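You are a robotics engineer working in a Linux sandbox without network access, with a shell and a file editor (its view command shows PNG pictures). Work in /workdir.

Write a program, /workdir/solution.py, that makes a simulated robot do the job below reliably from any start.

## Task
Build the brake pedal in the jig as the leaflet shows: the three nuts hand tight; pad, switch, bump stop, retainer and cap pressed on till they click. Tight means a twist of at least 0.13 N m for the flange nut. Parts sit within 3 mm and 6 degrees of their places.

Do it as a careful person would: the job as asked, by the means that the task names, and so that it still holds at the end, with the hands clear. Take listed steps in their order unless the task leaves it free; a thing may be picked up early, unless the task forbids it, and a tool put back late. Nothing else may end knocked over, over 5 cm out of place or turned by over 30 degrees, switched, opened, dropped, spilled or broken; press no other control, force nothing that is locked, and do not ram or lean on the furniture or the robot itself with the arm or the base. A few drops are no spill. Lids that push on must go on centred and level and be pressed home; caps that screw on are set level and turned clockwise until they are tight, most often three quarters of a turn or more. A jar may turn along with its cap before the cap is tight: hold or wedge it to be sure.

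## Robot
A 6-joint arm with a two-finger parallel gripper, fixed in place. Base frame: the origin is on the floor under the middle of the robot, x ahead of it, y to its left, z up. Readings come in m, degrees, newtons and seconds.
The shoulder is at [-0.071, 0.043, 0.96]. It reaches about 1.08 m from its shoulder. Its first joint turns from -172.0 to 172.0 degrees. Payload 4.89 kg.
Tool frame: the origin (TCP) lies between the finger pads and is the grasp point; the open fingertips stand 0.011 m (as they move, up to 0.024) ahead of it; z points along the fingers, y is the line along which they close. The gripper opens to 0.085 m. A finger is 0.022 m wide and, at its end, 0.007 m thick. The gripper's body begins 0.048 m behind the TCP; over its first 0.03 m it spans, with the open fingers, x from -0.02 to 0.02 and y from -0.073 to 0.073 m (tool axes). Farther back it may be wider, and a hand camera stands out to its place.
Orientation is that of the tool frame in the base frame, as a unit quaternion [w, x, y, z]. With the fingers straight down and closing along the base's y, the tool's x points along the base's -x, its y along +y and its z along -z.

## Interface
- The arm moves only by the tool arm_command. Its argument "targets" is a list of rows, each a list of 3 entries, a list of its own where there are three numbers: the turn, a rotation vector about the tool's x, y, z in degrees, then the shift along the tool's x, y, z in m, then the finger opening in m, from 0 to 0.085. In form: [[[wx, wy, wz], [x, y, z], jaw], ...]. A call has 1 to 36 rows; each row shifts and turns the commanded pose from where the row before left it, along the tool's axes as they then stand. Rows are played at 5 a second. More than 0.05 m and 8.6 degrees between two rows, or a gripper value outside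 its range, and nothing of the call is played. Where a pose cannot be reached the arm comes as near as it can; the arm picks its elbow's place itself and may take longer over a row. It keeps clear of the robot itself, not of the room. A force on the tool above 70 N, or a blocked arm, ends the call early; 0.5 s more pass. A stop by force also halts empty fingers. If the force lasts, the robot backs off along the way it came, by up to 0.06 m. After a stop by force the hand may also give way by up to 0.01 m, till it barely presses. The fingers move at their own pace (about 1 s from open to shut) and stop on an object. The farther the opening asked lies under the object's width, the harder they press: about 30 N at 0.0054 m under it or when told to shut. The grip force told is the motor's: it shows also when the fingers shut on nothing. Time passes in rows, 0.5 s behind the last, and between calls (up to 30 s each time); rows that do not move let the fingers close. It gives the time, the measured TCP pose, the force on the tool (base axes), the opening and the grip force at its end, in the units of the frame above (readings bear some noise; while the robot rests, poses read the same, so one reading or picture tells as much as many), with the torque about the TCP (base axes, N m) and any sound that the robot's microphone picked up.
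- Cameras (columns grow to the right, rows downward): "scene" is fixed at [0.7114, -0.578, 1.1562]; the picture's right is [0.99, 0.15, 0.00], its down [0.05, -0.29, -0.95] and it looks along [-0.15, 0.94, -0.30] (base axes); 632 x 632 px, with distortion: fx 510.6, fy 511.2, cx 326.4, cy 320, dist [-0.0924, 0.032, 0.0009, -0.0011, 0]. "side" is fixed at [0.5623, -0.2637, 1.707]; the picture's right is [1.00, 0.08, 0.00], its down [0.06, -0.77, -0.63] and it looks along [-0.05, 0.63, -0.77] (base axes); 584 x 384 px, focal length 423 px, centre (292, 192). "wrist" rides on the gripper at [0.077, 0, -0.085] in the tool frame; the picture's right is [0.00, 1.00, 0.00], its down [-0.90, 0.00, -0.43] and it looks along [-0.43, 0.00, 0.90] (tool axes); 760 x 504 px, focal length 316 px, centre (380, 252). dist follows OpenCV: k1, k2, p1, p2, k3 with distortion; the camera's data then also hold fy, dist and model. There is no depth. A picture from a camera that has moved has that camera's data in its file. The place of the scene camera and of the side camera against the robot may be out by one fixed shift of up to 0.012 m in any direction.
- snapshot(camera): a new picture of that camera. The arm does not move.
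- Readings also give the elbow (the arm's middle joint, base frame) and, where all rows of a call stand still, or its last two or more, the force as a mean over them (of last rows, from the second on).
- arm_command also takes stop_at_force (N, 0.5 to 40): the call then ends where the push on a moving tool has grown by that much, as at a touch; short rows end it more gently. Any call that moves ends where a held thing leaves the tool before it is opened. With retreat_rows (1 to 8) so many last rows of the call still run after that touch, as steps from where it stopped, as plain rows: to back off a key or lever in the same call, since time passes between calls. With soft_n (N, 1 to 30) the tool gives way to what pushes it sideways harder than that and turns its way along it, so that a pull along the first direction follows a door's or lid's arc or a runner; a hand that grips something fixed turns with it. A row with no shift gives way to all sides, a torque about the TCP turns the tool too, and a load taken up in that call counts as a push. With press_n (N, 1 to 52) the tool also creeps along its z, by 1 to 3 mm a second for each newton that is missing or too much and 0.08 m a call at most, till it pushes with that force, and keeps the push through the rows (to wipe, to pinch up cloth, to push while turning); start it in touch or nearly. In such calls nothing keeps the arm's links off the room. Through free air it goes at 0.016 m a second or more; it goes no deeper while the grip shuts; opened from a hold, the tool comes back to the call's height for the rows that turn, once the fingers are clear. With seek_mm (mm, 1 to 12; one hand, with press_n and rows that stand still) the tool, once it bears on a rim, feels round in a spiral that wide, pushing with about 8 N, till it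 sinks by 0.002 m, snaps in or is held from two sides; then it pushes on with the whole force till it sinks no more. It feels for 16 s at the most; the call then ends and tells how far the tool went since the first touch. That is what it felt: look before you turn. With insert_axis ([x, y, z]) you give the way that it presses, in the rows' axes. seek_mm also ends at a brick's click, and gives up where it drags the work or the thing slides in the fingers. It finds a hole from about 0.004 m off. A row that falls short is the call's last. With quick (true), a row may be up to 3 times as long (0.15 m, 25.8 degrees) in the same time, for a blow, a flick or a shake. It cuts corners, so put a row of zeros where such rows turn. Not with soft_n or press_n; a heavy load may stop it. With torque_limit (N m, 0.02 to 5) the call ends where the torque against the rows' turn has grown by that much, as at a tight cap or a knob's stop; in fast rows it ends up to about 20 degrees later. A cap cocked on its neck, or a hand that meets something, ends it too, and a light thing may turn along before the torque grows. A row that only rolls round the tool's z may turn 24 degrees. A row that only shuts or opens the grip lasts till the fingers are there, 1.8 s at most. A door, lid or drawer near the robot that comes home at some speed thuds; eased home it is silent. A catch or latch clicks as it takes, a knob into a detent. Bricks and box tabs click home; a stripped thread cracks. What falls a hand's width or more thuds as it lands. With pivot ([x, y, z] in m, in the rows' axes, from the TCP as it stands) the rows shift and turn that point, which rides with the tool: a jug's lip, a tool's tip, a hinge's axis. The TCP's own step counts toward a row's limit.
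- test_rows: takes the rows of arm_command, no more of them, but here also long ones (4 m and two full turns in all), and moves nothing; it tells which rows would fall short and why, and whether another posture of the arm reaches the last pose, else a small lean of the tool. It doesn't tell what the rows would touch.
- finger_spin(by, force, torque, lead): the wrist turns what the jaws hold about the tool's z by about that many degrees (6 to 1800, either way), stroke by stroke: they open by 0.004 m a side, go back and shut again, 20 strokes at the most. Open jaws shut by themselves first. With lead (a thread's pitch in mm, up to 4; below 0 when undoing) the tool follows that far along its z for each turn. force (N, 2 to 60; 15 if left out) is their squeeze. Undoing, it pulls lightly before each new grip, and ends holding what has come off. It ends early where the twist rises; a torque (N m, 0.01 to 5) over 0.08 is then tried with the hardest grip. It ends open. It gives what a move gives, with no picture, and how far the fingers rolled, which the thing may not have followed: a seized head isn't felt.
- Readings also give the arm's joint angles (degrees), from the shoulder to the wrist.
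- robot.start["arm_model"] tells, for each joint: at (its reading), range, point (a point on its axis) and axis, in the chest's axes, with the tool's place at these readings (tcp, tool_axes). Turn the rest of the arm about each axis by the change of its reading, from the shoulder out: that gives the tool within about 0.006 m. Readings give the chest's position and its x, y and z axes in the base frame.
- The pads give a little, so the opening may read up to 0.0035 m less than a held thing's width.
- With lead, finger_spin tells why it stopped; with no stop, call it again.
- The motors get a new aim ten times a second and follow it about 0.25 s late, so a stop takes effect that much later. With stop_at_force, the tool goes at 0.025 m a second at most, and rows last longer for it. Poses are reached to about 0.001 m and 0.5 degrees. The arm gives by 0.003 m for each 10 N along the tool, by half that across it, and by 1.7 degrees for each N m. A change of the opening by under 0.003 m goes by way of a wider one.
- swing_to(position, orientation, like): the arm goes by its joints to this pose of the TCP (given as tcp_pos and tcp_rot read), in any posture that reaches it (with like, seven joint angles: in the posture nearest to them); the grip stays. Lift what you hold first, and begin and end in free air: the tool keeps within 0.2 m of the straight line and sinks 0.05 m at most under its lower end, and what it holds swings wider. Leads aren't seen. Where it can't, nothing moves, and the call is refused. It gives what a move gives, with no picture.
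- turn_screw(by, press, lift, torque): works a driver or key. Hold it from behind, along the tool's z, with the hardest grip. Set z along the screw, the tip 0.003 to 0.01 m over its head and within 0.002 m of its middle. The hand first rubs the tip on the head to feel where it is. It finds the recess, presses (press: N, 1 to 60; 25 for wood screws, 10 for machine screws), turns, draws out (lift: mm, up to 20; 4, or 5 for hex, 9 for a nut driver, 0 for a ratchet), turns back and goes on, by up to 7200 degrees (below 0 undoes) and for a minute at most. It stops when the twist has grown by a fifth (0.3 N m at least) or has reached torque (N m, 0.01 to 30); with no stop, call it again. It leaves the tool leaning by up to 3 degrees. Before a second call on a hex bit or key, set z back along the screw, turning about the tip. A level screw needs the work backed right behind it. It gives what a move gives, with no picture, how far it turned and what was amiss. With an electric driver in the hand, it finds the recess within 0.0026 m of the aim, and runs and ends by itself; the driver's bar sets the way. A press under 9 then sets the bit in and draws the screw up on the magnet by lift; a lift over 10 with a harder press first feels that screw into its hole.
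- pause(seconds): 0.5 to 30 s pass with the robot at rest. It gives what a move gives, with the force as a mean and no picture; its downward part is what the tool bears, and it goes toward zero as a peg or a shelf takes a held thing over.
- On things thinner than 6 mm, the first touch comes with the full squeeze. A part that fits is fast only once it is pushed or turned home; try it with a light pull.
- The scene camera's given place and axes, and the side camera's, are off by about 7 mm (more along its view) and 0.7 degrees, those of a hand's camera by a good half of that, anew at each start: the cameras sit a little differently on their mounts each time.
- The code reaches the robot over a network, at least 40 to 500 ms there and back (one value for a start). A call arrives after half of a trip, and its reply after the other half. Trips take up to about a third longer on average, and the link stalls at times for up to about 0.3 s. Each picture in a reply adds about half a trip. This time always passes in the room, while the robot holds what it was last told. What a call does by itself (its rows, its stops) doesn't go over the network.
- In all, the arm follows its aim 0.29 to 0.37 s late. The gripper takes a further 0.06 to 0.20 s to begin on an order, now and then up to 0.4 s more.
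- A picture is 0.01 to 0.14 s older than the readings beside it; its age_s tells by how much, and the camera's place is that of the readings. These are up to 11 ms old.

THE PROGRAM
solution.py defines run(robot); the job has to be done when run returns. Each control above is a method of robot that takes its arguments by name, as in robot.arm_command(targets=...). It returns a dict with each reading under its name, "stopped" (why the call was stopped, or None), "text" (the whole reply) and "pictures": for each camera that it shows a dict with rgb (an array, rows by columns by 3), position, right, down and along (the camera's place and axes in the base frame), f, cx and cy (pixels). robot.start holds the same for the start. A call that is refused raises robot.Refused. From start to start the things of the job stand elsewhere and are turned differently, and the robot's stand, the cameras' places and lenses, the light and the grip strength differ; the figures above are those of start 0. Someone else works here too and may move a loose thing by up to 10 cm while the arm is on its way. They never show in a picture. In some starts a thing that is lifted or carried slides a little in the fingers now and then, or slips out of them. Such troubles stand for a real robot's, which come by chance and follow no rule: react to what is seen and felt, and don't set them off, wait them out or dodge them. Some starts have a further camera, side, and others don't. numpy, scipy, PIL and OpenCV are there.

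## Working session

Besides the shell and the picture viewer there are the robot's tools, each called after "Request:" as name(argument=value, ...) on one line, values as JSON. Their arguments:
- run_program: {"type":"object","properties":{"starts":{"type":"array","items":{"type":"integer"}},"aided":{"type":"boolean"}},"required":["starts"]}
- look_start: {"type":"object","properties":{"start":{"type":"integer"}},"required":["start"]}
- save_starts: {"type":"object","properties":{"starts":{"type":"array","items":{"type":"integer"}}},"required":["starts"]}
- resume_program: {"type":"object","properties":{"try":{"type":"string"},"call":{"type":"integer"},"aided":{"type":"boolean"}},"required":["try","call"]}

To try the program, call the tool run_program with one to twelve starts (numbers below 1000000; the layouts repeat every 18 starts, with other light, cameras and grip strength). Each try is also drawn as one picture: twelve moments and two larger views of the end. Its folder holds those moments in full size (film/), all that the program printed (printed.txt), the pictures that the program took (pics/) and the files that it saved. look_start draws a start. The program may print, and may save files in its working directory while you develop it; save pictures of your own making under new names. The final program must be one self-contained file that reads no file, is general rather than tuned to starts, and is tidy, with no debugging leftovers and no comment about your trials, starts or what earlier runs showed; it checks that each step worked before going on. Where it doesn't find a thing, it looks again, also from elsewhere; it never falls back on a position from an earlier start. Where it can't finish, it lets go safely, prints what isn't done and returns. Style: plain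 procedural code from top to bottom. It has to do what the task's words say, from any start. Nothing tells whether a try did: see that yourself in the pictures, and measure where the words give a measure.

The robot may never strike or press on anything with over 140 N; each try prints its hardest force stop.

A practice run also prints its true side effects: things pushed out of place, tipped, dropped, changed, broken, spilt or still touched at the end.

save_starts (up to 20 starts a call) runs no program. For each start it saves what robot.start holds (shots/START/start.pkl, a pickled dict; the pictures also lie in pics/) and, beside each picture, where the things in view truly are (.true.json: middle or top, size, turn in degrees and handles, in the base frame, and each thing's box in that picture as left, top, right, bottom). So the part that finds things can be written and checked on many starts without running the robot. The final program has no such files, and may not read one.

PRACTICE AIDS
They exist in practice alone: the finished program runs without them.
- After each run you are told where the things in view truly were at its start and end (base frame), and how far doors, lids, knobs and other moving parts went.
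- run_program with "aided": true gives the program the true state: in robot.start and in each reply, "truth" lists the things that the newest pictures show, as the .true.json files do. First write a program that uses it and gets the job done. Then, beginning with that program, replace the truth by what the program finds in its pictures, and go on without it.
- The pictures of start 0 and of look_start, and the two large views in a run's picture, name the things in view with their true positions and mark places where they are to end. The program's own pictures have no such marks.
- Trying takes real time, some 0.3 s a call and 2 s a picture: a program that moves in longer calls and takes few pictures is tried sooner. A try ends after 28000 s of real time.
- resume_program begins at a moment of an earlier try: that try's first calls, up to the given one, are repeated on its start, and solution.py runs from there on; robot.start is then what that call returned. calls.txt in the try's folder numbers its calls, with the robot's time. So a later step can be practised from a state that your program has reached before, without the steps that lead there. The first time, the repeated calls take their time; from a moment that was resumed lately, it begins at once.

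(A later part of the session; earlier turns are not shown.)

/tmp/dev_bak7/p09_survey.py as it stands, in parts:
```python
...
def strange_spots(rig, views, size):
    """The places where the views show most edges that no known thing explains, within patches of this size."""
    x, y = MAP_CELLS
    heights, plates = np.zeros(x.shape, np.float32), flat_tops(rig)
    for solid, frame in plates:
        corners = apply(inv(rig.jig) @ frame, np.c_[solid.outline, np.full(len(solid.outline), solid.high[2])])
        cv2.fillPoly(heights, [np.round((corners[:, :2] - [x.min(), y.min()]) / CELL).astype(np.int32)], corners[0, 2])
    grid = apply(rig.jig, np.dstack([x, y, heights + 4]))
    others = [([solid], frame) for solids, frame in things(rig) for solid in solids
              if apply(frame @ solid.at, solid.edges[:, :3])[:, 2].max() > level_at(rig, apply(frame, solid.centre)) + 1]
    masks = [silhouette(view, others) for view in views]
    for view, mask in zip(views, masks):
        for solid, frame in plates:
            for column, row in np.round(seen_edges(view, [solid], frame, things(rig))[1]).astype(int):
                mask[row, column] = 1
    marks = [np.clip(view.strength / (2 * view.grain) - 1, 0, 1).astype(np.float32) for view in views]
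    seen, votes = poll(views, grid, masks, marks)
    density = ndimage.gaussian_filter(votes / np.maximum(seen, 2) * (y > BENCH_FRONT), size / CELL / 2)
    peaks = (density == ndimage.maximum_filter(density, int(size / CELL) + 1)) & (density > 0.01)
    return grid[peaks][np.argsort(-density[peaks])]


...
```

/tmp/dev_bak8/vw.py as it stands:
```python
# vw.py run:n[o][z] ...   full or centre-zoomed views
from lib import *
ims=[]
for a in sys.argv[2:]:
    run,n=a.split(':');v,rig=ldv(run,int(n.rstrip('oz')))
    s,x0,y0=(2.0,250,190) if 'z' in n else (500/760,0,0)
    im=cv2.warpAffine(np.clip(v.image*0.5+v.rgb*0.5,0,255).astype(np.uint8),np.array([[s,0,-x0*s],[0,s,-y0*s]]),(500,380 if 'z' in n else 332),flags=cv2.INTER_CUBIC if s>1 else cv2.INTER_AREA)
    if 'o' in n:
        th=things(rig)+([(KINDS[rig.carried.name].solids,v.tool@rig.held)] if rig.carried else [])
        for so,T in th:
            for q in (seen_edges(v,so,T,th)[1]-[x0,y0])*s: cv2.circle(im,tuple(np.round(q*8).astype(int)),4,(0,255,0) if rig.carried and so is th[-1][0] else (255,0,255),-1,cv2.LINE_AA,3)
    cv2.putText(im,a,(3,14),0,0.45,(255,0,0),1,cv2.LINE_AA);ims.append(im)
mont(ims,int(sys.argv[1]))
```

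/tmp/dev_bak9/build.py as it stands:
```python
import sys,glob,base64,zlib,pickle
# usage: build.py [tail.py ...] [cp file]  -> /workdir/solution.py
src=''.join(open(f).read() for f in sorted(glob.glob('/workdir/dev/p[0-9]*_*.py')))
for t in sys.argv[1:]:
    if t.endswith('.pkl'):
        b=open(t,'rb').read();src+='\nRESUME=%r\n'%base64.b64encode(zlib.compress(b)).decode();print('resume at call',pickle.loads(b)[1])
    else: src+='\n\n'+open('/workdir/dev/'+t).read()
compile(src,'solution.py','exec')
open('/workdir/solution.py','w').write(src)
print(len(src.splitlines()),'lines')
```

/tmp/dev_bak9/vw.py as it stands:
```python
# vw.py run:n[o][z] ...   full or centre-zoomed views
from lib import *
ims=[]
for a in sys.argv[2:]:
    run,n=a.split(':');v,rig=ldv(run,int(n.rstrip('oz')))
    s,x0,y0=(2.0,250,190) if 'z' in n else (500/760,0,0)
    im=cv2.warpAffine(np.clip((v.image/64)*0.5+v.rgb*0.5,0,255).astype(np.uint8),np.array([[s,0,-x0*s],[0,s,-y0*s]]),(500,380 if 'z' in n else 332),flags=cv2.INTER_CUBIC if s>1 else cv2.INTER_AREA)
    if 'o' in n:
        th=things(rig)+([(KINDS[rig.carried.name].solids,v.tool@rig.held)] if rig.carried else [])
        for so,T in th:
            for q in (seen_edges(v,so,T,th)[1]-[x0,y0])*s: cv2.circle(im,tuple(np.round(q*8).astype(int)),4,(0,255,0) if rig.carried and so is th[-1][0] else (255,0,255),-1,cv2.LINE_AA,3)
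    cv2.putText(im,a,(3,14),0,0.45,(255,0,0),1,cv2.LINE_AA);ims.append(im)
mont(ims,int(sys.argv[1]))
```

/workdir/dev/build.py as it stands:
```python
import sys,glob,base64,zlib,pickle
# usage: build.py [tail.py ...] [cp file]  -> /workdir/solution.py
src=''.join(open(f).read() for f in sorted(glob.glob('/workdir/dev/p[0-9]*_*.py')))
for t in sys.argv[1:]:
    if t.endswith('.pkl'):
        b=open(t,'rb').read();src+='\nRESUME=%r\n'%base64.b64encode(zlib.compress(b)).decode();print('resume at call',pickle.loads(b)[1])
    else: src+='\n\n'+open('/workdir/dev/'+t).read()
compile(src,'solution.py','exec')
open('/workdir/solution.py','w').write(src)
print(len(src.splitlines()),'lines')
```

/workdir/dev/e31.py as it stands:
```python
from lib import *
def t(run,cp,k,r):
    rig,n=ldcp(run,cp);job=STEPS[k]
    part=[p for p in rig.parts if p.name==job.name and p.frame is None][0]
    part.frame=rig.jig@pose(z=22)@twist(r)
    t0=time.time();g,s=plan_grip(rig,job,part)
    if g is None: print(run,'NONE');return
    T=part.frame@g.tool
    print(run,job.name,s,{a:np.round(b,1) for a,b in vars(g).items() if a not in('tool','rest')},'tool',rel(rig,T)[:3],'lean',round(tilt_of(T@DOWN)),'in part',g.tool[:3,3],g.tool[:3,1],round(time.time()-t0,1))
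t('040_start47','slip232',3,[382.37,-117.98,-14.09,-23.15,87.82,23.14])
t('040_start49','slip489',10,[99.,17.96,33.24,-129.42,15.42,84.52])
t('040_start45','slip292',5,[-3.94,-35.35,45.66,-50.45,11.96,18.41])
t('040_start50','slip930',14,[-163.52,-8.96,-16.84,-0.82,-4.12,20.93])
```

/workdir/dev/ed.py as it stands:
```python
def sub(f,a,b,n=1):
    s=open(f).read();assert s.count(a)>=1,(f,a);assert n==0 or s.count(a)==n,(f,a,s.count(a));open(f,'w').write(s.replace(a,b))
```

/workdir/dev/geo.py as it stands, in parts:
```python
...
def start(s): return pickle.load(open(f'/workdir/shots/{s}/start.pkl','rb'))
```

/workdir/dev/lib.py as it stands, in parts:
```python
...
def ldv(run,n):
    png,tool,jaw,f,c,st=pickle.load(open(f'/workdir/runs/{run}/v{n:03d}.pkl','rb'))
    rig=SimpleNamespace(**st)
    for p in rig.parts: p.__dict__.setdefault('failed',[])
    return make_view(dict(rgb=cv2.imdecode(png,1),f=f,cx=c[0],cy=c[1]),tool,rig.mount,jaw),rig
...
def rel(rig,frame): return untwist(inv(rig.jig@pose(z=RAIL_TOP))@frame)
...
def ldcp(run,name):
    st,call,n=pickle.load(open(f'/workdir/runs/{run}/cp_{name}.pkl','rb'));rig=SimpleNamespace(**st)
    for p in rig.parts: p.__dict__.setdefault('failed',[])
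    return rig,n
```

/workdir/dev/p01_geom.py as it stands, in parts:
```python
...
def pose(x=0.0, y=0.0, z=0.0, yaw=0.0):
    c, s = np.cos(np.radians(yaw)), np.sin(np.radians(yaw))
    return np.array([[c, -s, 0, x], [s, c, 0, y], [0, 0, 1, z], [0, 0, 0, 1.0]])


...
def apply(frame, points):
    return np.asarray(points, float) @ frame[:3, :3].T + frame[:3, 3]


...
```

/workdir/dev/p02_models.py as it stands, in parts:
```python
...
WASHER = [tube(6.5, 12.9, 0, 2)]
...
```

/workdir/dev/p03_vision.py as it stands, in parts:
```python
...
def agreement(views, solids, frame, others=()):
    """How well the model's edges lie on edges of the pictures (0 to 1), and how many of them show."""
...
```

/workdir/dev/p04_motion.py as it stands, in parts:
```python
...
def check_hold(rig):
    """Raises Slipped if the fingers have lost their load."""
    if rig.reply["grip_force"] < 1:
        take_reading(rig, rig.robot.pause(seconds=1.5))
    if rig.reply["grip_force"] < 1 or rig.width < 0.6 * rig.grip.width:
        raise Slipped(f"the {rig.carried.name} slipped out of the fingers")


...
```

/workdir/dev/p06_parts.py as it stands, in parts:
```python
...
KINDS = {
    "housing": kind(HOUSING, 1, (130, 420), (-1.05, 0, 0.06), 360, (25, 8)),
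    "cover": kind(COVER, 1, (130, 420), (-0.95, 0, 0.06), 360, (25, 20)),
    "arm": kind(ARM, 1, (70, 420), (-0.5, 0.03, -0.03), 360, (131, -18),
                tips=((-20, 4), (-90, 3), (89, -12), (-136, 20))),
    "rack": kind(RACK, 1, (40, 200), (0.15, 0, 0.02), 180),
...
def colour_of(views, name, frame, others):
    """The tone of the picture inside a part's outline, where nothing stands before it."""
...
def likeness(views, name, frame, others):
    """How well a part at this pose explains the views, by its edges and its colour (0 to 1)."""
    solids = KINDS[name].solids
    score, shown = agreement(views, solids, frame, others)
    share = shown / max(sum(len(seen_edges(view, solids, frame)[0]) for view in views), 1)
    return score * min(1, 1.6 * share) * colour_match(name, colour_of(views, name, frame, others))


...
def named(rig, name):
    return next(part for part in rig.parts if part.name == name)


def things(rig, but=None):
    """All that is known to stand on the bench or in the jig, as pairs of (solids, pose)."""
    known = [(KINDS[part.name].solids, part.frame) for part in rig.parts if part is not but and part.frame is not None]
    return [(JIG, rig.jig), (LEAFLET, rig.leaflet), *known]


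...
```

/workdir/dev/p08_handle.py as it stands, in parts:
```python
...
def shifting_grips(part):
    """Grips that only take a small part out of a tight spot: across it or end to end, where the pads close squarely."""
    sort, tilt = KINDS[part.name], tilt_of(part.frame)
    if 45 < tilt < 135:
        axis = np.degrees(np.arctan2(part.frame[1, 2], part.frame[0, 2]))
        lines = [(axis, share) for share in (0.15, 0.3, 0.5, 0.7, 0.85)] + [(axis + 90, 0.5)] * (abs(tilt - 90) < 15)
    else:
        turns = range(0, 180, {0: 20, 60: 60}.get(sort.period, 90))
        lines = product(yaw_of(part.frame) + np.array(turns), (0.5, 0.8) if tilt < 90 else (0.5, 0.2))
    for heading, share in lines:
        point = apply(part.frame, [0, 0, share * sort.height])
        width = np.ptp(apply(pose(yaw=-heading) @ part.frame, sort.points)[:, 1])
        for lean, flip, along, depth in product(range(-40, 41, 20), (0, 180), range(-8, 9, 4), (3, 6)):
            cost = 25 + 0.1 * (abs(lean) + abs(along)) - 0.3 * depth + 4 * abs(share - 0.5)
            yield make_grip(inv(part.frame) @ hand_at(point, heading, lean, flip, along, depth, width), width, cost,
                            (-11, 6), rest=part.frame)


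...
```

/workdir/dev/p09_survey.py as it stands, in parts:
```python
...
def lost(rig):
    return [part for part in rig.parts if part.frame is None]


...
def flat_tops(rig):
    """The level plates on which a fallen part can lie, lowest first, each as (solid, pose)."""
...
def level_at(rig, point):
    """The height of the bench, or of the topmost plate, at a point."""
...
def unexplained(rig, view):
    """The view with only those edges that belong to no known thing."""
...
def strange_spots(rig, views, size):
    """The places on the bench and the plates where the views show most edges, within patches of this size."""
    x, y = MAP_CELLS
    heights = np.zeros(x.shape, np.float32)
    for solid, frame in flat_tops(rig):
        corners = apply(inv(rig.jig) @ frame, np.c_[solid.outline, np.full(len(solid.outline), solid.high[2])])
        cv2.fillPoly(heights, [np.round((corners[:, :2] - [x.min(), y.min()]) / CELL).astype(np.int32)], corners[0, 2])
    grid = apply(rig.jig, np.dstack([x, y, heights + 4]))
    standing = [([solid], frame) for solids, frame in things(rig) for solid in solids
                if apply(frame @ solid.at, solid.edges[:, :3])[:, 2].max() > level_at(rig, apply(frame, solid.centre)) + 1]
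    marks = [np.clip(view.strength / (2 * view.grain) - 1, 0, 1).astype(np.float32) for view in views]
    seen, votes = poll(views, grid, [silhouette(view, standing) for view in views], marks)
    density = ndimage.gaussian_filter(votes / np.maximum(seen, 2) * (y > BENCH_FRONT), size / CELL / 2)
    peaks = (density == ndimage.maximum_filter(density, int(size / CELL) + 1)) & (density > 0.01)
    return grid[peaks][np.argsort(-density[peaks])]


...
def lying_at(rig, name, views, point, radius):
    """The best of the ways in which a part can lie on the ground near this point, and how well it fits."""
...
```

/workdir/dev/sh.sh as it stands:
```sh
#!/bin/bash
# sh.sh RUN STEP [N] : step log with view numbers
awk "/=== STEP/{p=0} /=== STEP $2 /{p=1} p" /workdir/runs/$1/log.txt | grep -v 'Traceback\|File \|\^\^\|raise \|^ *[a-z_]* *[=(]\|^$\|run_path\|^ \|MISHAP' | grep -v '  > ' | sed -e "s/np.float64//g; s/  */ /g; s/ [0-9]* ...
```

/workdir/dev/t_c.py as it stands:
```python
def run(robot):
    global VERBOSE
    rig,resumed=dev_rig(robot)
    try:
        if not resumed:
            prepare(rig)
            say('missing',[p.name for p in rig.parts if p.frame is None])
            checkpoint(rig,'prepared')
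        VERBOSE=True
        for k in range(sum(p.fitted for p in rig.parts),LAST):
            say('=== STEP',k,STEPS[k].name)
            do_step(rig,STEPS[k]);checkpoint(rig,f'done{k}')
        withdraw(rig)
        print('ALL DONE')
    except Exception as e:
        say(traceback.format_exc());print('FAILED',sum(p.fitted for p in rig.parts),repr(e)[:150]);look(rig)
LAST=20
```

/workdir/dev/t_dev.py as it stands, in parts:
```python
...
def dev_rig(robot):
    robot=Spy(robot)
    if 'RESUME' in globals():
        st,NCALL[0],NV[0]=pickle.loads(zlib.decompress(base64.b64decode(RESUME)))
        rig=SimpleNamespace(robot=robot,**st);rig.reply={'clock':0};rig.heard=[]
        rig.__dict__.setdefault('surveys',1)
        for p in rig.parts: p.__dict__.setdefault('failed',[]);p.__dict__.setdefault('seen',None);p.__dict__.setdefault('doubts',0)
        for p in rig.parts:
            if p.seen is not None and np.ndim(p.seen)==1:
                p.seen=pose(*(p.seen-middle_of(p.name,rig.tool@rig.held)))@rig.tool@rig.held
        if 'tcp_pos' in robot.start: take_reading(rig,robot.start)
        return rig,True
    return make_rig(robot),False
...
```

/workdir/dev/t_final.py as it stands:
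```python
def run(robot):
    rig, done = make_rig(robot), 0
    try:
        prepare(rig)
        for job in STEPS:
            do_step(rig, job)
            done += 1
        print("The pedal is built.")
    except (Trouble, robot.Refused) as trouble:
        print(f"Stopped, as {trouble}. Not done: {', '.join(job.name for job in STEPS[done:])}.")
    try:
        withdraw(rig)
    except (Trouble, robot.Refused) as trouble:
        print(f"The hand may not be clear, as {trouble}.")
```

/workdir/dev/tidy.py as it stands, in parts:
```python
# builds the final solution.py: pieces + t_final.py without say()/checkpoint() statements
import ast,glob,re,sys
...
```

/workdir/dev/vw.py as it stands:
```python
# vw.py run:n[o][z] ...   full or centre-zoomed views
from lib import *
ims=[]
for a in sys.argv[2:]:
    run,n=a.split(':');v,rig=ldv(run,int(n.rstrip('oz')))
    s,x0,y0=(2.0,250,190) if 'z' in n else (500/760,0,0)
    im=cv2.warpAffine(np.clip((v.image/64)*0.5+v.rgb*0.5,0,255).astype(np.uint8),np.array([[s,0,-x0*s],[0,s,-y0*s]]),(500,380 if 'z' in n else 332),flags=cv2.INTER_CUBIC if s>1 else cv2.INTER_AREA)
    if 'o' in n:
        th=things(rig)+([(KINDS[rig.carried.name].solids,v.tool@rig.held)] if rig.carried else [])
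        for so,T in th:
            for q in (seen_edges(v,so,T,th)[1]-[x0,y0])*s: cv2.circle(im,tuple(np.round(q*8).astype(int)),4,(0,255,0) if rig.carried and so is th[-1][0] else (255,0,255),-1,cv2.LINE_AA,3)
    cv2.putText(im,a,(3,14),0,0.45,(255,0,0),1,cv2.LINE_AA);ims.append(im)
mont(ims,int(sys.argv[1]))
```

```bash
cd /workdir/dev; python - <<'E'
from ed import sub
sub('p08_handle.py','''        lines = [(axis, share) for share in (0.15, 0.3, 0.5, 0.7, 0.85)] + [(axis + 90, 0.5)] * (abs(tilt - 90) < 15)
''','''        lines = [(axis, share) for share in (0.15, 0.3, 0.5, 0.7, 0.85)]
        if abs(tilt - 90) < 15:
            lines.append((axis + 90, 0.5))
''')
E
python e31.py
```

```text
040_start47 bump stop False {'width': np.float64(27.8), 'cost': np.float64(24.1), 'slack': array([-11,   6]), 'shut': np.float64(0.0), 'opening': np.float64(34.8), 'margin': np.int64(5)} tool [ 394.46 -111.13    6.52] lean 0 in part [-20.61  -0.    13.9 ] [-0. -0. -1.] 0.6
040_start49 NONE
040_start45 arm False {'width': np.float64(19.7), 'cost': np.float64(0.8), 'slack': array([-13.8,   6. ]), 'shut': np.float64(0.0), 'opening': np.float64(26.7), 'margin': np.float64(0.5)} tool [104.4   -3.03  35.54] lean 0 in part [110.22 -12.45  24.11] [-0.24 -0.57 -0.78] 0.1
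040_start50 cover True {'width': np.int64(12), 'cost': np.float64(0.0), 'slack': array([-4.5,  2. ]), 'shut': np.float64(0.0), 'opening': np.int64(24), 'margin': np.int64(8)} tool [-157.43   36.31   14.84] lean 4 in part [24.   39.25 31.2 ] [0. 1. 0.] 0.2
```

```bash
cd /workdir/dev; python vw.py 3 040_start44:225 040_start44:226 040_start44:227; python - <<'E'
from lib import *
rig,n=ldcp('040_start44','slip801')
for i in (225,226,227):
    for t in pickle.load(open(f'/workdir/runs/040_start44/t{i}.pkl','rb')):
        if 'washer' in t['name']: print(i,t,rel(rig,pose(*np.array(t['centre'])*1000))[:3])
E
```

```text
225 {'name': 'thrust washer', 'centre': [0.318, 0.552, 0.769], 'size': [0.026, 0.025, 0.002], 'yaw': -139.0, 'tilt': 0, 'foot_top_z': [0.768, 0.77]} [-0.11  0.03  7.01]
225 {'name': 'thrust washer', 'centre': [0.433, 0.417, 0.792], 'size': [0.026, 0.025, 0.002], 'yaw': -67.0, 'tilt': 1, 'foot_top_z': [0.791, 0.793]} [176.68 -13.98  30.01]
226 {'name': 'thrust washer', 'centre': [0.318, 0.552, 0.769], 'size': [0.026, 0.025, 0.002], 'yaw': -139.0, 'tilt': 0, 'foot_top_z': [0.768, 0.77]} [-0.11  0.03  7.01]
226 {'name': 'thrust washer', 'centre': [0.433, 0.417, 0.792], 'size': [0.026, 0.025, 0.002], 'yaw': -67.0, 'tilt': 1, 'foot_top_z': [0.791, 0.793]} [176.68 -13.98  30.01]
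227 {'name': 'thrust washer', 'centre': [0.318, 0.552, 0.769], 'size': [0.026, 0.025, 0.002], 'yaw': -139.0, 'tilt': 0, 'foot_top_z': [0.768, 0.77]} [-0.11  0.03  7.01]
227 {'name': 'thrust washer', 'centre': [0.433, 0.417, 0.792], 'size': [0.026, 0.025, 0.002], 'yaw': -67.0, 'tilt': 1, 'foot_top_z': [0.791, 0.793]} [176.68 -13.98  30.01]
```

View /workdir/m.png

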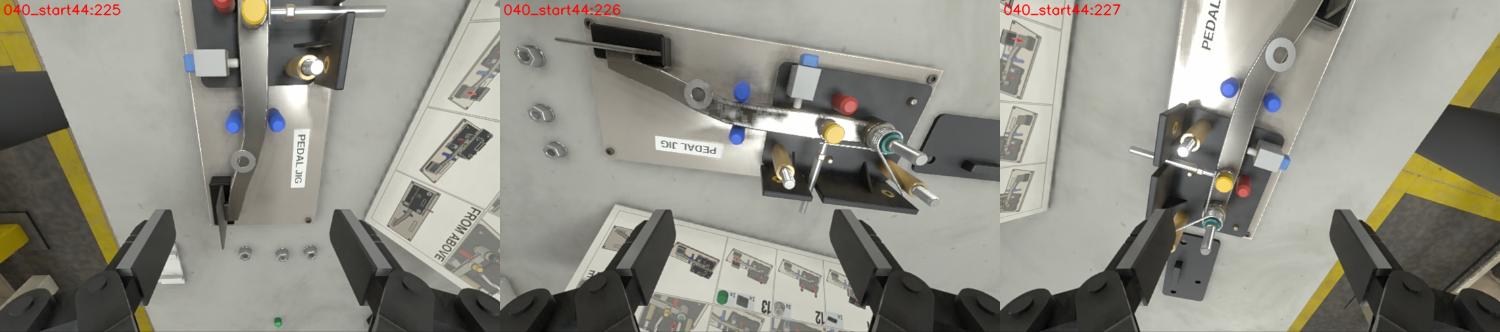

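```bash
cd /workdir/dev; cat > e32.py <<'E'
from lib import *
run='040_start44'
rig,n=ldcp(run,'slip801')
part=[p for p in lost(rig)][0];print(part.name,[p.name for p in lost(rig)])
V=[unexplained(rig,ldv(run,i)[0]) for i in (225,226,227)]
sp=strange_spots(rig,V,max(KINDS['washer'].bulk,14))[:40]
print(np.array([rel(rig,pose(*s))[:3] for s in sp[:14]]).T)
p=apply(rig.jig@pose(z=22),[176.7,-14,30])
print(level_at(rig,p)-rig.jig[2,3]-22)
f,s=lying_at(rig,'washer',V,p,15);print(rel(rig,f),s)
f=rig.jig@pose(176.7,-14,22+29);print(agreement(V,WASHER,f,things(rig)),likeness(V,'washer',f,things(rig)),colour_of(V,'washer',f,things(rig)))
print(rel(rig,named(rig,'arm').frame))
E
python e32.py
```

```text
washer ['washer']
[[180.   216.     6.   110.   106.   -56.   108.    58.   100.    46.    72.   290.    48.   -12.  ]
 [ 54.    54.    50.    28.    48.   -60.   -34.    48.   190.   200.   196.    72.   -62.   210.  ]
 [ -6.    -6.     9.99  -6.     9.99  -6.    -6.     9.99 -18.   -18.   -18.    -6.    -6.   -18.  ]]
28.898133958496715
[176.47 -14.27  28.9    0.     0.    45.05] 0.7185459757959806
(0.7085940941147327, 359) 0.6372127317985303 [-0.32  0.01  0.02]
[-0.15 -1.34 11.9   0.    0.01  0.28]
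```

```bash
cd /workdir/dev; python - <<'E'
from ed import sub
sub('p09_survey.py','''    heights = np.zeros(x.shape, np.float32)
    for solid, frame in flat_tops(rig):
''','''    heights, plates = np.zeros(x.shape, np.float32), flat_tops(rig)
    for solid, frame in plates:
''')
sub('p09_survey.py','''                if apply(frame @ solid.at, solid.edges[:, :3])[:, 2].max() > level_at(rig, apply(frame, solid.centre)) + 1]
''','''                if all(solid is not plate for plate, _ in plates)
                and apply(frame @ solid.at, solid.edges[:, :3])[:, 2].max() > level_at(rig, apply(frame, solid.centre)) + 1]
''')
E
python e32.py
```

```text
washer ['washer']
[[180.   216.   108.   116.     6.   174.   106.   -56.    64.   154.   210.    58.   100.    46.  ]
 [ 54.    54.   -22.    22.    50.   -10.    48.   -60.   -14.    14.   -38.    48.   190.   200.  ]
 [ -6.    -6.    -6.    -6.     9.99  32.9    9.99  -6.     9.99  -6.    -6.     9.99 -18.   -18.  ]]
28.898133958496715
[176.47 -14.27  28.9    0.     0.    45.05] 0.7185459757959806
(0.7085940941147327, 359) 0.6372127317985303 [-0.32  0.01  0.02]
[-0.15 -1.34 11.9   0.    0.01  0.28]
```

```bash
cd /workdir/dev; python - <<'E'
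from ed import sub
sub('build.py',"src+='\\nRESUME=%r\\n'%base64","src+='\\nRESUME=globals().get(\"RESUME\",[])+[%r]\\n'%base64")
sub('t_dev.py',"st,NCALL[0],NV[0]=pickle.loads(zlib.decompress(base64.b64decode(RESUME)))",
"st,NCALL[0],NV[0]=min([pickle.loads(zlib.decompress(base64.b64decode(r))) for r in RESUME],key=lambda s:np.linalg.norm(s[0]['tool'][:3,3]-1000*np.array(robot.start.get('tcp_pos',[0,0,0]))))")
sub('t_c.py',"for k in range(sum(p.fitted for p in rig.parts),LAST):","first=sum(p.fitted for p in rig.parts)\n        for k in range(first,min(LAST,first+MORE) if resumed else LAST):")
sub('t_c.py',"LAST=20","LAST=20;MORE=3")
sub('t_final.py','''    except (Trouble, robot.Refused) as trouble:
        print(f"Stopped, as {trouble}. Not done''','''    except Exception as trouble:
        print(f"Stopped: {trouble}. Not done''')
sub('t_final.py','''    except (Trouble, robot.Refused) as trouble:
        print(f"The hand may not be clear, as {trouble}.")''','''    except Exception as trouble:
        print(f"The hand may not be clear: {trouble}.")''')
E
./sh.sh 040_start54 5 30 | cut -c1-130; ls ../runs/040_start54/cp_*; python build.py t_dev.py t_c.py ../runs/040_start46/cp_slip80.pkl ../runs/040_start47/cp_slip232.pkl ../runs/040_start45/cp_slip292.pkl
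```

```text
[202] === STEP 5 arm
[202] part at [ -53.04 -165.32 -22. -0. 0. 5.75] 0.0
[202] grip True {width: 24, cost: 0.0, op: 36, margin: (4.12)} -179.5 0.0
[209] held 24.3 34.7  <v 44>
[211] DROPPED arm [ -53.32 -166.98 106.08 0.03 0.19 5.97]
[212] SLIPPED arm [ 62.34 -154.42 133.52 -10.15 179.61 0.07]
[215] CHECKPOINT slip215 call 215 clock 445.5
[227] examined arm [ -53.67 -68.27 11.61 -133.55 33.03 -5.16] 137.46 0.33  <v 45 46 47 48 49 50>
[227] aslant [ -47.61 -75.68 24.17 -121.96 31.67 -1.32] 126.0 0.54
[227] part at [ -47.61 -75.68 24.17 -121.96 31.67 -1.32] 126.0
[227] grip False {width: (19.00), cost: (0.60), op: (31.00), margin: 8} -13.37 0.0
[237] held 7.8 34.8  <v 51>
[238] SLIPPED arm [ 58.79 -110.51 33.22 178.15 -24.34 -0.26]
[241] CHECKPOINT slip241 call 241 clock 530.0
[253] examined arm [ -58.28 -105.74 -16.81 -19.72 5.27 -7.23] 20.4 0.57  <v 52 53 54 55 56 57>
[253] aslant [ -58.68 -105.52 -17.66 -19.95 5.12 -7.31] 20.58 0.58
[253] part at [ -58.28 -105.74 -16.81 -19.72 5.27 -7.23] 20.4
[253] grip True {width: 24, cost: 4.0, op: 36, margin: (4.15)} -178.02 4.35
[259] held 24.7 35.1  <v 58>
[261] placing [-0.56 -0.46 11.99 -0. 0. -0.05]
[264] held moved [-0.15 -0.54 0.04 -1.67 -1.3 -1.17] (0.68, (3.05))  <v 59>
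[264] goal moved [ 0.36 0.08 0.06 -0.01 -0. -0.16]
[271] gate 79 [ 0.48 0.57 74.96 -0.19] False
[279] gate 21 [-0.07 -0.85 16.18 0.07] False
[284] gate 11 [-0.31 0.35 8.62 -0.28] False
[287] fed [-0.14 0.84 6.54 0.25] [1.5 0.2 3.1]
[287] FEED FAILED
[289] placing [-0.56 -0.46 11.99 -0. 0. -0.05]
[292] held moved [-0.42 -0.04 0.08 -0.03 1.05 0.38] (0.71, (1.03))  <v 60>
[292] goal moved [ 0.08 0.07 0.06 -0.01 -0. -0.01]
../runs/040_start54/cp_done0.pkl
../runs/040_start54/cp_done1.pkl
../runs/040_start54/cp_done2.pkl
../runs/040_start54/cp_done3.pkl
../runs/040_start54/cp_done4.pkl
../runs/040_start54/cp_prepared.pkl
../runs/040_start54/cp_slip215.pkl
../runs/040_start54/cp_slip241.pkl
../runs/040_start54/cp_slip467.pkl
../runs/040_start54/cp_slip495.pkl
../runs/040_start54/cp_slip60.pkl
resume at call 80
resume at call 232
resume at call 292
2114 lines
```

```bash
cd /workdir/dev; python - <<'E'
from ed import sub
sub('p04_motion.py','rig.width < 0.6 * rig.grip.width:','rig.width < min(0.6 * rig.grip.width, rig.grip.width + rig.grip.slack[0]):')
E
python build.py t_dev.py t_c.py ../runs/040_start46/cp_slip80.pkl ../runs/040_start47/cp_slip232.pkl ../runs/040_start45/cp_slip292.pkl ../runs/040_start54/cp_slip215.pkl
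```

```text
resume at call 80
resume at call 232
resume at call 292
resume at call 215
2116 lines
```

Request:
resume_program(try="040_start46", call=80, aided=true)

```text
start 46: the program ran to its end; ended at 431 s after 86 calls; force stops 0; side effects: none; picture: runs/041_start46/film.png
truly, at the start (base frame, m): pedal housing middle [0.3, 0.716, 0.786], turned 132.0 degrees; bare pedal arm middle [0.328, 0.363, 0.763], turned -45.0 degrees; thrust washer middle [0.498, 0.152, 0.753], turned -45.0 degrees; flanged bush middle [0.544, 0.183, 0.748], turned -41.0 degrees; spacer tube middle [0.578, 0.048, 0.768], turned -2.0 degrees; thrust washer middle [0.533, 0.108, 0.753], turned -36.0 degrees; flanged bush middle [0.595, 0.156, 0.748], turned -38.0 degrees; spacer tube middle [0.667, 0.353, 0.768], turned 27.0 degrees; push rod middle [0.133, 0.511, 0.745], turned -141.0 degrees; spring sleeve middle [0.655, 0.003, 0.748], turned 118.0 degrees; return spring middle [0.645, 0.238, 0.747], turned -39.0 degrees; housing cover middle [0.159, 0.591, 0.751], turned -48.0 degrees; ribbed pad middle [0.885, 0.195, 0.765], turned 134.0 degrees; rod retainer middle [0.441, 0.178, 0.746], turned -163.0 degrees; bump stop middle [0.46, 0.241, 0.754], turned -138.0 degrees; stop lamp switch middle [0.723, 0.135, 0.755], turned 96.0 degrees
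truly, at the end (base frame, m): pedal housing middle [0.377, 0.504, 0.808], turned -45.0 degrees; bare pedal arm middle [0.328, 0.363, 0.763], turned -45.0 degrees; thrust washer middle [0.354, 0.516, 0.769], turned -36.0 degrees; flanged bush middle [0.354, 0.516, 0.778], turned -3.0 degrees; spacer tube middle [0.578, 0.048, 0.768], turned -2.0 degrees; thrust washer middle [0.533, 0.108, 0.753], turned -36.0 degrees; flanged bush middle [0.595, 0.156, 0.748], turned -38.0 degrees; spacer tube middle [0.667, 0.353, 0.768], turned 27.0 degrees; push rod middle [0.133, 0.511, 0.745], turned -141.0 degrees; spring sleeve middle [0.655, 0.003, 0.748], turned 118.0 degrees; return spring middle [0.645, 0.238, 0.747], turned -39.0 degrees; housing cover middle [0.159, 0.591, 0.751], turned -48.0 degrees; ribbed pad middle [0.885, 0.195, 0.765], turned 134.0 degrees; rod retainer middle [0.441, 0.178, 0.746], turned -163.0 degrees; bump stop middle [0.46, 0.241, 0.754], turned -138.0 degrees; stop lamp switch middle [0.723, 0.135, 0.755], turned 96.0 degrees
ALL DONE
```

Request:
resume_program(try="040_start47", call=232, aided=true)

```text
start 47: the program ran to its end; ended at 1074 s after 198 calls; force stops 0; side effects: none; picture: runs/042_start47/film.png
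truly, at the start (base frame, m): 
truly, at the end (base frame, m): 
ALL DONE
```

Request:
resume_program(try="040_start45", call=292, aided=true)

```text
start 45: the program ran to its end; ended at 950 s after 152 calls; force stops 0; side effects: none; picture: runs/043_start45/film.png
truly, at the start (base frame, m): pedal housing middle [0.397, 0.915, 0.786], turned -136.0 degrees; bare pedal arm middle [0.37, 0.458, 0.763], turned -43.0 degrees; thrust washer middle [0.534, 0.258, 0.753], turned -45.0 degrees; flanged bush middle [0.726, 0.468, 0.748], turned 65.0 degrees; spacer tube middle [0.594, 0.31, 0.768], turned -46.0 degrees; thrust washer middle [0.576, 0.222, 0.753], turned -47.0 degrees; flanged bush middle [0.646, 0.337, 0.748], turned -50.0 degrees; spacer tube middle [0.777, 0.502, 0.768], turned 127.0 degrees; push rod middle [0.166, 0.649, 0.745], turned -126.0 degrees; spring sleeve middle [0.79, 0.373, 0.748], turned -84.0 degrees; return spring middle [0.765, 0.205, 0.747], turned -109.0 degrees; housing cover middle [0.254, 0.806, 0.751], turned -54.0 degrees; ribbed pad middle [0.693, 0.582, 0.765], turned 128.0 degrees; rod retainer middle [0.616, 0.24, 0.746], turned -118.0 degrees; bump stop middle [0.685, 0.13, 0.754], turned -6.0 degrees; stop lamp switch middle [0.643, 0.187, 0.755], turned -97.0 degrees
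truly, at the end (base frame, m): pedal housing middle [0.412, 0.61, 0.808], turned -45.0 degrees; bare pedal arm middle [0.471, 0.521, 0.797], turned -44.0 degrees; thrust washer middle [0.388, 0.623, 0.769], turned -147.0 degrees; flanged bush middle [0.388, 0.623, 0.778], turned 141.0 degrees; spacer tube middle [0.594, 0.31, 0.768], turned -46.0 degrees; thrust washer middle [0.576, 0.222, 0.753], turned -47.0 degrees; flanged bush middle [0.388, 0.623, 0.796], turned -32.0 degrees; spacer tube middle [0.777, 0.502, 0.768], turned 127.0 degrees; push rod middle [0.456, 0.62, 0.796], turned -46.0 degrees; spring sleeve middle [0.79, 0.373, 0.748], turned -84.0 degrees; return spring middle [0.765, 0.205, 0.747], turned -109.0 degrees; housing cover middle [0.254, 0.806, 0.751], turned -54.0 degrees; ribbed pad middle [0.693, 0.582, 0.765], turned 128.0 degrees; rod retainer middle [0.616, 0.24, 0.746], turned -118.0 degrees; bump stop middle [0.398, 0.58, 0.783], turned 31.0 degrees; stop lamp switch middle [0.421, 0.538, 0.783], turned -45.0 degrees
ALL DONE
```

Request:
resume_program(try="040_start54", call=215, aided=true)

```text
start 54: the program ran to its end; ended at 1697 s after 310 calls; force stops 0; side effects: none; picture: runs/044_start54/film.png
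truly, at the start (base frame, m): pedal housing middle [0.414, 0.863, 0.786], turned 121.0 degrees; bare pedal arm middle [0.433, 0.414, 0.763], turned -39.0 degrees; thrust washer middle [0.633, 0.215, 0.753], turned -43.0 degrees; flanged bush middle [0.77, 0.19, 0.748], turned 48.0 degrees; spacer tube middle [0.935, 0.369, 0.768], turned -79.0 degrees; thrust washer middle [0.681, 0.182, 0.753], turned -45.0 degrees; flanged bush middle [0.786, 0.247, 0.748], turned -53.0 degrees; spacer tube middle [0.84, 0.285, 0.768], turned -38.0 degrees; push rod middle [0.214, 0.629, 0.745], turned -120.0 degrees; spring sleeve middle [0.69, 0.13, 0.748], turned 46.0 degrees; return spring middle [0.712, 0.348, 0.748], turned -4.0 degrees; housing cover middle [0.285, 0.704, 0.751], turned -32.0 degrees; ribbed pad middle [0.903, 0.249, 0.765], turned 122.0 degrees; rod retainer middle [0.744, 0.222, 0.746], turned -158.0 degrees; bump stop middle [0.772, 0.524, 0.754], turned 81.0 degrees; stop lamp switch middle [0.708, 0.568, 0.755], turned 72.0 degrees
truly, at the end (base frame, m): pedal housing middle [0.518, 0.574, 0.808], turned -45.0 degrees; bare pedal arm middle [0.619, 0.482, 0.781], turned -48.0 degrees; thrust washer middle [0.495, 0.587, 0.769], turned -30.0 degrees; flanged bush middle [0.495, 0.587, 0.778], turned 91.0 degrees; spacer tube middle [0.935, 0.369, 0.768], turned -79.0 degrees; thrust washer middle [0.681, 0.182, 0.753], turned -45.0 degrees; flanged bush middle [0.786, 0.247, 0.748], turned -53.0 degrees; spacer tube middle [0.84, 0.285, 0.768], turned -38.0 degrees; push rod middle [0.214, 0.629, 0.745], turned -120.0 degrees; spring sleeve middle [0.69, 0.13, 0.748], turned 46.0 degrees; return spring middle [0.712, 0.348, 0.748], turned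 -4.0 degrees; housing cover middle [0.285, 0.704, 0.751], turned -32.0 degrees; ribbed pad middle [0.903, 0.249, 0.765], turned 122.0 degrees; rod retainer middle [0.744, 0.222, 0.746], turned -158.0 degrees; bump stop middle [0.504, 0.544, 0.782], turned 96.0 degrees; stop lamp switch middle [0.527, 0.502, 0.783], turned -45.0 degrees
FAILED 5 Trouble('the arm could not be fitted')
```

```bash
cd /workdir/dev; ls ../runs | tail -5; for r in 041_start46 042_start47 043_start45; do echo "## $r"; grep -v '  > \| view ' ../runs/$r/log.txt | sed -e "s/np.float64//g; s/  */ /g; s/ [0-9]*s\]/]/; s/\(\.[0-9][0-9]\)[0-9][0-9]*/\1/g; s/'slack.*'opening/'op/; s/'//g" | awk '/=== STEP/{n++} n<2' | cut -c1-130 | head -32; done
```

```text
040_start55
041_start46
042_start47
043_start45
044_start54
## 041_start46
[80] === STEP 0 housing
[86] examined housing [ 21.55 31.58 -10. -0. 0. -88. ] 0.0 0.08
[86] aslant [ 23.42 -18.11 3.95 7.57 -0.21 2.42] 7.57 0.67
[98] examined housing [ 24.14 -20.57 -10. 0. 0. 2.47] 0.0 0.25
[98] aslant [ 23.28 -18.14 3.83 7.48 -0.23 2.34] 7.49 0.65
[98] part at [ 23.42 -18.11 3.95 7.57 -0.21 2.42] 7.57
[98] grip True {width: 6.7, cost: 0.0, op: 18.7, margin: 8} 180.0 7.57
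[102] held 6.9 41.6
[104] placing [ 0. -0. 0. -0. -0. 0.]
[107] held moved [ 0.22 -0.19 -0.58 -0.57 0.15 0.02] (0.68, (0.25))
[107] goal moved [-0.05 -0.16 -0.03 -0. -0. -0. ]
[109] gate 11 [ 0.01 -0.21 6.93 -0.07] False
[110] fed [ 0.01 -0.22 0.82 -0.07] [ 1.1 -0.2 -2.6]
[114] IN PLACE housing [ 0.34 0.1 0.06 0.18 0.12 -0.04] (0.76, 835)
[114] CHECKPOINT done0 call 114 clock 343.7
## 042_start47
[232] === STEP 3 bump stop
[244] examined bump stop [ 382.28 -117.88 -14.09 -23.04 87.84 23.04] 90.0 0.59
[244] aslant [ 382.25 -117.91 -13.78 -8.22 93.46 37.79] 91.53 0.6
[244] part at [ 382.28 -117.88 -14.09 -23.04 87.84 23.04] 90.0
[244] grip False {width: (27.80), cost: 24.1, op: (34.80), margin: 5} -90.0 0.0
[250] held 27.2 33.9
[252] aside [463.77 -36.62 -14.09 80.71 61.11 -80.71]
[271] examined bump stop [464.11 -36.08 -14.09 80.76 61.06 -80.76] 90.0 0.68
[271] aslant [464.14 -36.1 -14.5 80.17 60.56 -81.22] 89.26 0.69
[271] part at [464.11 -36.08 -14.09 80.76 61.06 -80.76] 90.0
[271] grip False {width: (15.79), cost: -0.60, op: (27.79), margin: 8} -0.0 38.0
[280] held 15.7 33.8
[282] aside [ 460. -50. -22. 0. -0. -150.94]
[283] MISHAP in move
 stopped = play(rig, frames)
 File "solution.py", line 623, in play
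 check_hold(rig)
 ~~~~~~~~~~^^^^^
 File "solution.py", line 613, in check_hold
 raise Slipped(f"the {rig.carried.name} slipped out of the fingers")
<run_path>.Slipped: the bump stop slipped out of the fingers

[283] SLIPPED bump stop [ 473.84 -40.86 30.52 32.16 -124.87 15.75]
[286] CHECKPOINT slip286 call 286 clock 721.3
[298] examined bump stop [462.35 -44.85 -22. -0. -0. 45.13] 0.0 0.71
[298] part at [462.35 -44.85 -22. -0. -0. 45.13] 0.0
[298] grip True {width: 15.9, cost: 0.0, op: 27.9, margin: (7.96)} -170.0 0.0
[304] held 15.4 34.5
[306] placing [ 37.12 -23.22 6.01 -0. -0. 82.53]
[309] held moved [ 0. -0.38 0.03 -0.35 0.1 -0.13] (0.72, (-0.51))
[309] goal moved [-0.16 -0.15 0.03 -0. -0. -0.12]
[312] gate 15 [ 0.1 -0.29 10.63 -0.02] False
## 043_start45
[292] === STEP 5 arm
[298] examined arm [-16.12 2.35 4.87 89.57 -7. 5.05] 89.81 0.24
[298] aslant [ -8.32 -18.42 36.48 -17.11 11.99 5.57] 20.89 0.19
[310] examined arm [ 23.32 -39.44 23.61 -137.74 -7.17 10.56] 137.46 0.17
[310] aslant [ -3.85 -35.32 46.1 -50.33 11.91 18.38] 51.48 0.54
[310] part at [ -3.85 -35.32 46.1 -50.33 11.91 18.38] 51.48
[310] grip False {width: (19.75), cost: (0.85), op: (26.75), margin: 0.5} -23.18 0.0
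[319] held 12.5 20.9
[321] aside [ -32.47 -144.31 -10.94 -3.25 1.23 4.81]
[335] examined arm [ -31.17 -122.78 -16.81 -19.77 5.04 -5.89] 20.4 0.64
[335] aslant [ -31.31 -122.79 -16.99 -20.21 5.27 -5.85] 20.88 0.65
[341] part at [ -31.17 -122.78 -16.81 -19.77 5.04 -5.89] 20.4
[341] grip True {width: 24, cost: 4.0, op: 36, margin: (4.06)} -178.02 4.35
[349] held 24.9 20.7
[351] placing [-0.17 -0.49 12. 0. -0. -0.11]
[354] held moved [-0.23 -0.12 -0.23 -0.92 -0.89 -1.77] (0.60, (3.01))
[354] goal moved [ 0.36 0.39 0.03 -0.01 -0. -0.03]
[361] gate 79 [-0.38 0.99 73.28 0.03] False
[364] gate 21 [-0.21 0.48 17.05 0.14] False
[371] gate 11 [ 0.26 -0.27 8.27 -0.02] False
[374] fed [ 0.09 0.35 7. -0.01] [1.3 0.3 3.6]
[378] IN PLACE arm [-0.67 1.48 0.89 -0.22 -0.5 0.31] (0.59, 305)
[378] CHECKPOINT done5 call 378 clock 851.1
```

```bash
cd /workdir/dev; ./sh.sh 044_start54 5 70 | cut -c1-140
```

```text
[215] === STEP 5 arm
[221] examined arm [-39.07 -79.19 -7.13 87.69 -19.83 -7.96] 89.81 0.14  <v 45 46 47>
[221] aslant [-63.19 -85.5 19.36 0.78 6.92 -5.5 ] 6.96 0.14
[233] examined arm [ -53.62 -68.15 11.61 -133.56 32.98 -5.14] 137.46 0.32  <v 48 49 50 51 52 53>
[233] aslant [ -47.85 -75.47 23.22 -121.96 31.65 -1.41] 125.99 0.58
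[233] part at [ -47.85 -75.47 23.22 -121.96 31.65 -1.41] 125.99
[233] grip False {width: (18.99), cost: (0.59), op: (30.99), margin: 8} -13.29 0.0
[239] held 7.9 35.0  <v 54>
[241] aside [ -72.02 -152.99 24.1 -77.52 9.66 10.39]
[254] examined arm [ -73.93 -146.36 -16.81 -20.14 3.25 4.22] 20.4 0.58  <v 55 56 57>
[254] aslant [ -73.87 -146.41 -16.77 -20.37 3.1 4.16] 20.6 0.57
[260] part at [ -73.93 -146.36 -16.81 -20.14 3.25 4.22] 20.4  <v 58 59 60>
[260] grip True {width: 24, cost: 4.0, op: 36, margin: (4.15)} -178.02 4.35
[264] held 24.6 35.0  <v 61>
[266] placing [-0.56 -0.46 11.99 -0. 0. -0.05]
[269] held moved [ 0.03 -0.46 0.08 -1.38 -1.28 -1.33] (0.67, (3.00))  <v 62>
[269] goal moved [ 0.37 0.28 0.08 -0.01 -0. -0.15]
[276] gate 79 [ 2.79 1.57 75.03 -0.15] False
[286] gate 21 [ 3. 3.28 28.36 -0.28] True
[287] gate 21 [ 3.6 4.05 28.73 -0.74] True
[288] seek [ 5.13 7.35 25.94 -2.47]
[290] gate 21 [ 3.93 4.9 29.64 -1.42] True
[292] gate 21 [ 4.1 4.9 30.29 -1.27] True
[294] gate 21 [ 3.72 4.59 31.31 -1.63] True
[295] seek [ 5.55 7.23 28.12 -0.82]
[297] gate 21 [ 4.23 4.7 32.34 -1.42] True
[299] gate 21 [ 3.5 3.74 33.92 -1.68] True
[301] gate 21 [ 3.83 4.09 35.96 -1.45] True
[302] seek [ 4.65 7.62 34.6 -1.4 ]
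[304] gate 21 [ 3.86 4.21 37.3 -1.33] True
[304] FEED FAILED
[305] SLIPPED arm [ 115. -0.52 97.62 -2.32 -175.65 -29.69]
[308] CHECKPOINT slip308 call 308 clock 721.5
[314] examined arm [ 258.42 10.53 5.56 -5.88 -126.45 126.47] 90.05 0.32  <v 63 64 65>
[314] aslant [ 257.29 10.37 2.36 -4.27 -126.38 124.95] 90.66 0.34
[326] examined arm [ 20.62 -4.35 5.56 -89.98 3.65 -0.65] 90.05 0.32  <v 66 67 68 69 70 71>
[326] aslant [ 31.37 -2.04 40.39 -89.18 14.92 9.64] 90.28 0.55
[326] part at [ 31.37 -2.04 40.39 -89.18 14.92 9.64] 90.28
[326] NO GRIP
[332] examined arm [ 22.08 -4.26 5.56 -89.97 3.7 -0.7 ] 90.05 0.33  <v 72 73 74>
[332] aslant [ 31.56 -2.05 40.67 -89.18 14.93 9.66] 90.28 0.54
[344] examined arm [ 20.06 -4.58 5.56 -89.98 3.65 -0.65] 90.05 0.32  <v 75 76 77 78 79 80>
[344] aslant [ 31.77 -2.51 42.13 -93.22 15.08 9.92] 94.27 0.53
[344] part at [ 31.56 -2.05 40.67 -89.18 14.93 9.66] 90.28
[344] NO GRIP
[350] examined arm [ 22.1 -4.07 5.56 -89.97 3.72 -0.72] 90.05 0.33  <v 81 82 83>
[350] aslant [ 31.43 -1.99 40.34 -89.15 14.93 9.67] 90.24 0.54
[362] examined arm [ 24.66 -3.95 5.56 -89.97 3.86 -0.86] 90.05 0.3  <v 84 85 86 87 88 89>
[362] aslant [ 31.66 -2.08 40.84 -89.27 14.92 9.67] 90.36 0.52
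[362] part at [ 31.43 -1.99 40.34 -89.15 14.93 9.67] 90.24
[362] NO GRIP
[368] examined arm [ 22.18 -4.18 5.56 -89.97 3.71 -0.71] 90.05 0.33  <v 90 91 92>
[368] aslant [ 31.46 -1.92 40.41 -89.28 14.97 9.7 ] 90.38 0.55
[380] examined arm [ 19.73 -4.11 5.56 -89.97 3.73 -0.73] 90.05 0.3  <v 93 94 95 96 97 98>
[380] aslant [ 298.07 -22.7 0.45 -14.71 -137.8 -108.32] 103.88 0.32
[380] part at [ 31.46 -1.92 40.41 -89.28 14.97 9.7 ] 90.38
[380] NO GRIP
[386] examined arm [ 21.79 -4. 5.56 -89.97 3.74 -0.74] 90.05 0.33  <v 99 100 101>
[386] aslant [ 31.31 -1.9 40.43 -89.4 14.93 9.65] 90.49 0.52
[398] examined arm [ 20.05 -4.7 5.56 -89.98 3.6 -0.6 ] 90.05 0.31  <v 102 103 104 105 106 107>
[398] aslant [ 31.61 -1.98 40.64 -89.03 14.95 9.71] 90.13 0.53
[398] part at [ 31.61 -1.98 40.64 -89.03 14.95 9.71] 90.13
[398] NO GRIP
[404] examined arm [ 22.37 -4.19 5.56 -89.97 3.7 -0.7 ] 90.05 0.32  <v 108 109 110>
[404] aslant [ 31.51 -2.03 40.34 -89.27 14.92 9.69] 90.37 0.53
[416] examined arm [ 20.4 -4.35 5.56 -89.97 3.71 -0.71] 90.05 0.3  <v 111 112 113 114 115 116>
[416] aslant [ 31.79 -2.46 42.04 -93.17 15.05 9.82] 94.22 0.53
[416] part at [ 31.51 -2.03 40.34 -89.27 14.92 9.69] 90.37
[416] NO GRIP
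[422] examined arm [ 21.88 -4.02 5.56 -89.97 3.75 -0.75] 90.05 0.33  <v 117 118 119>
```

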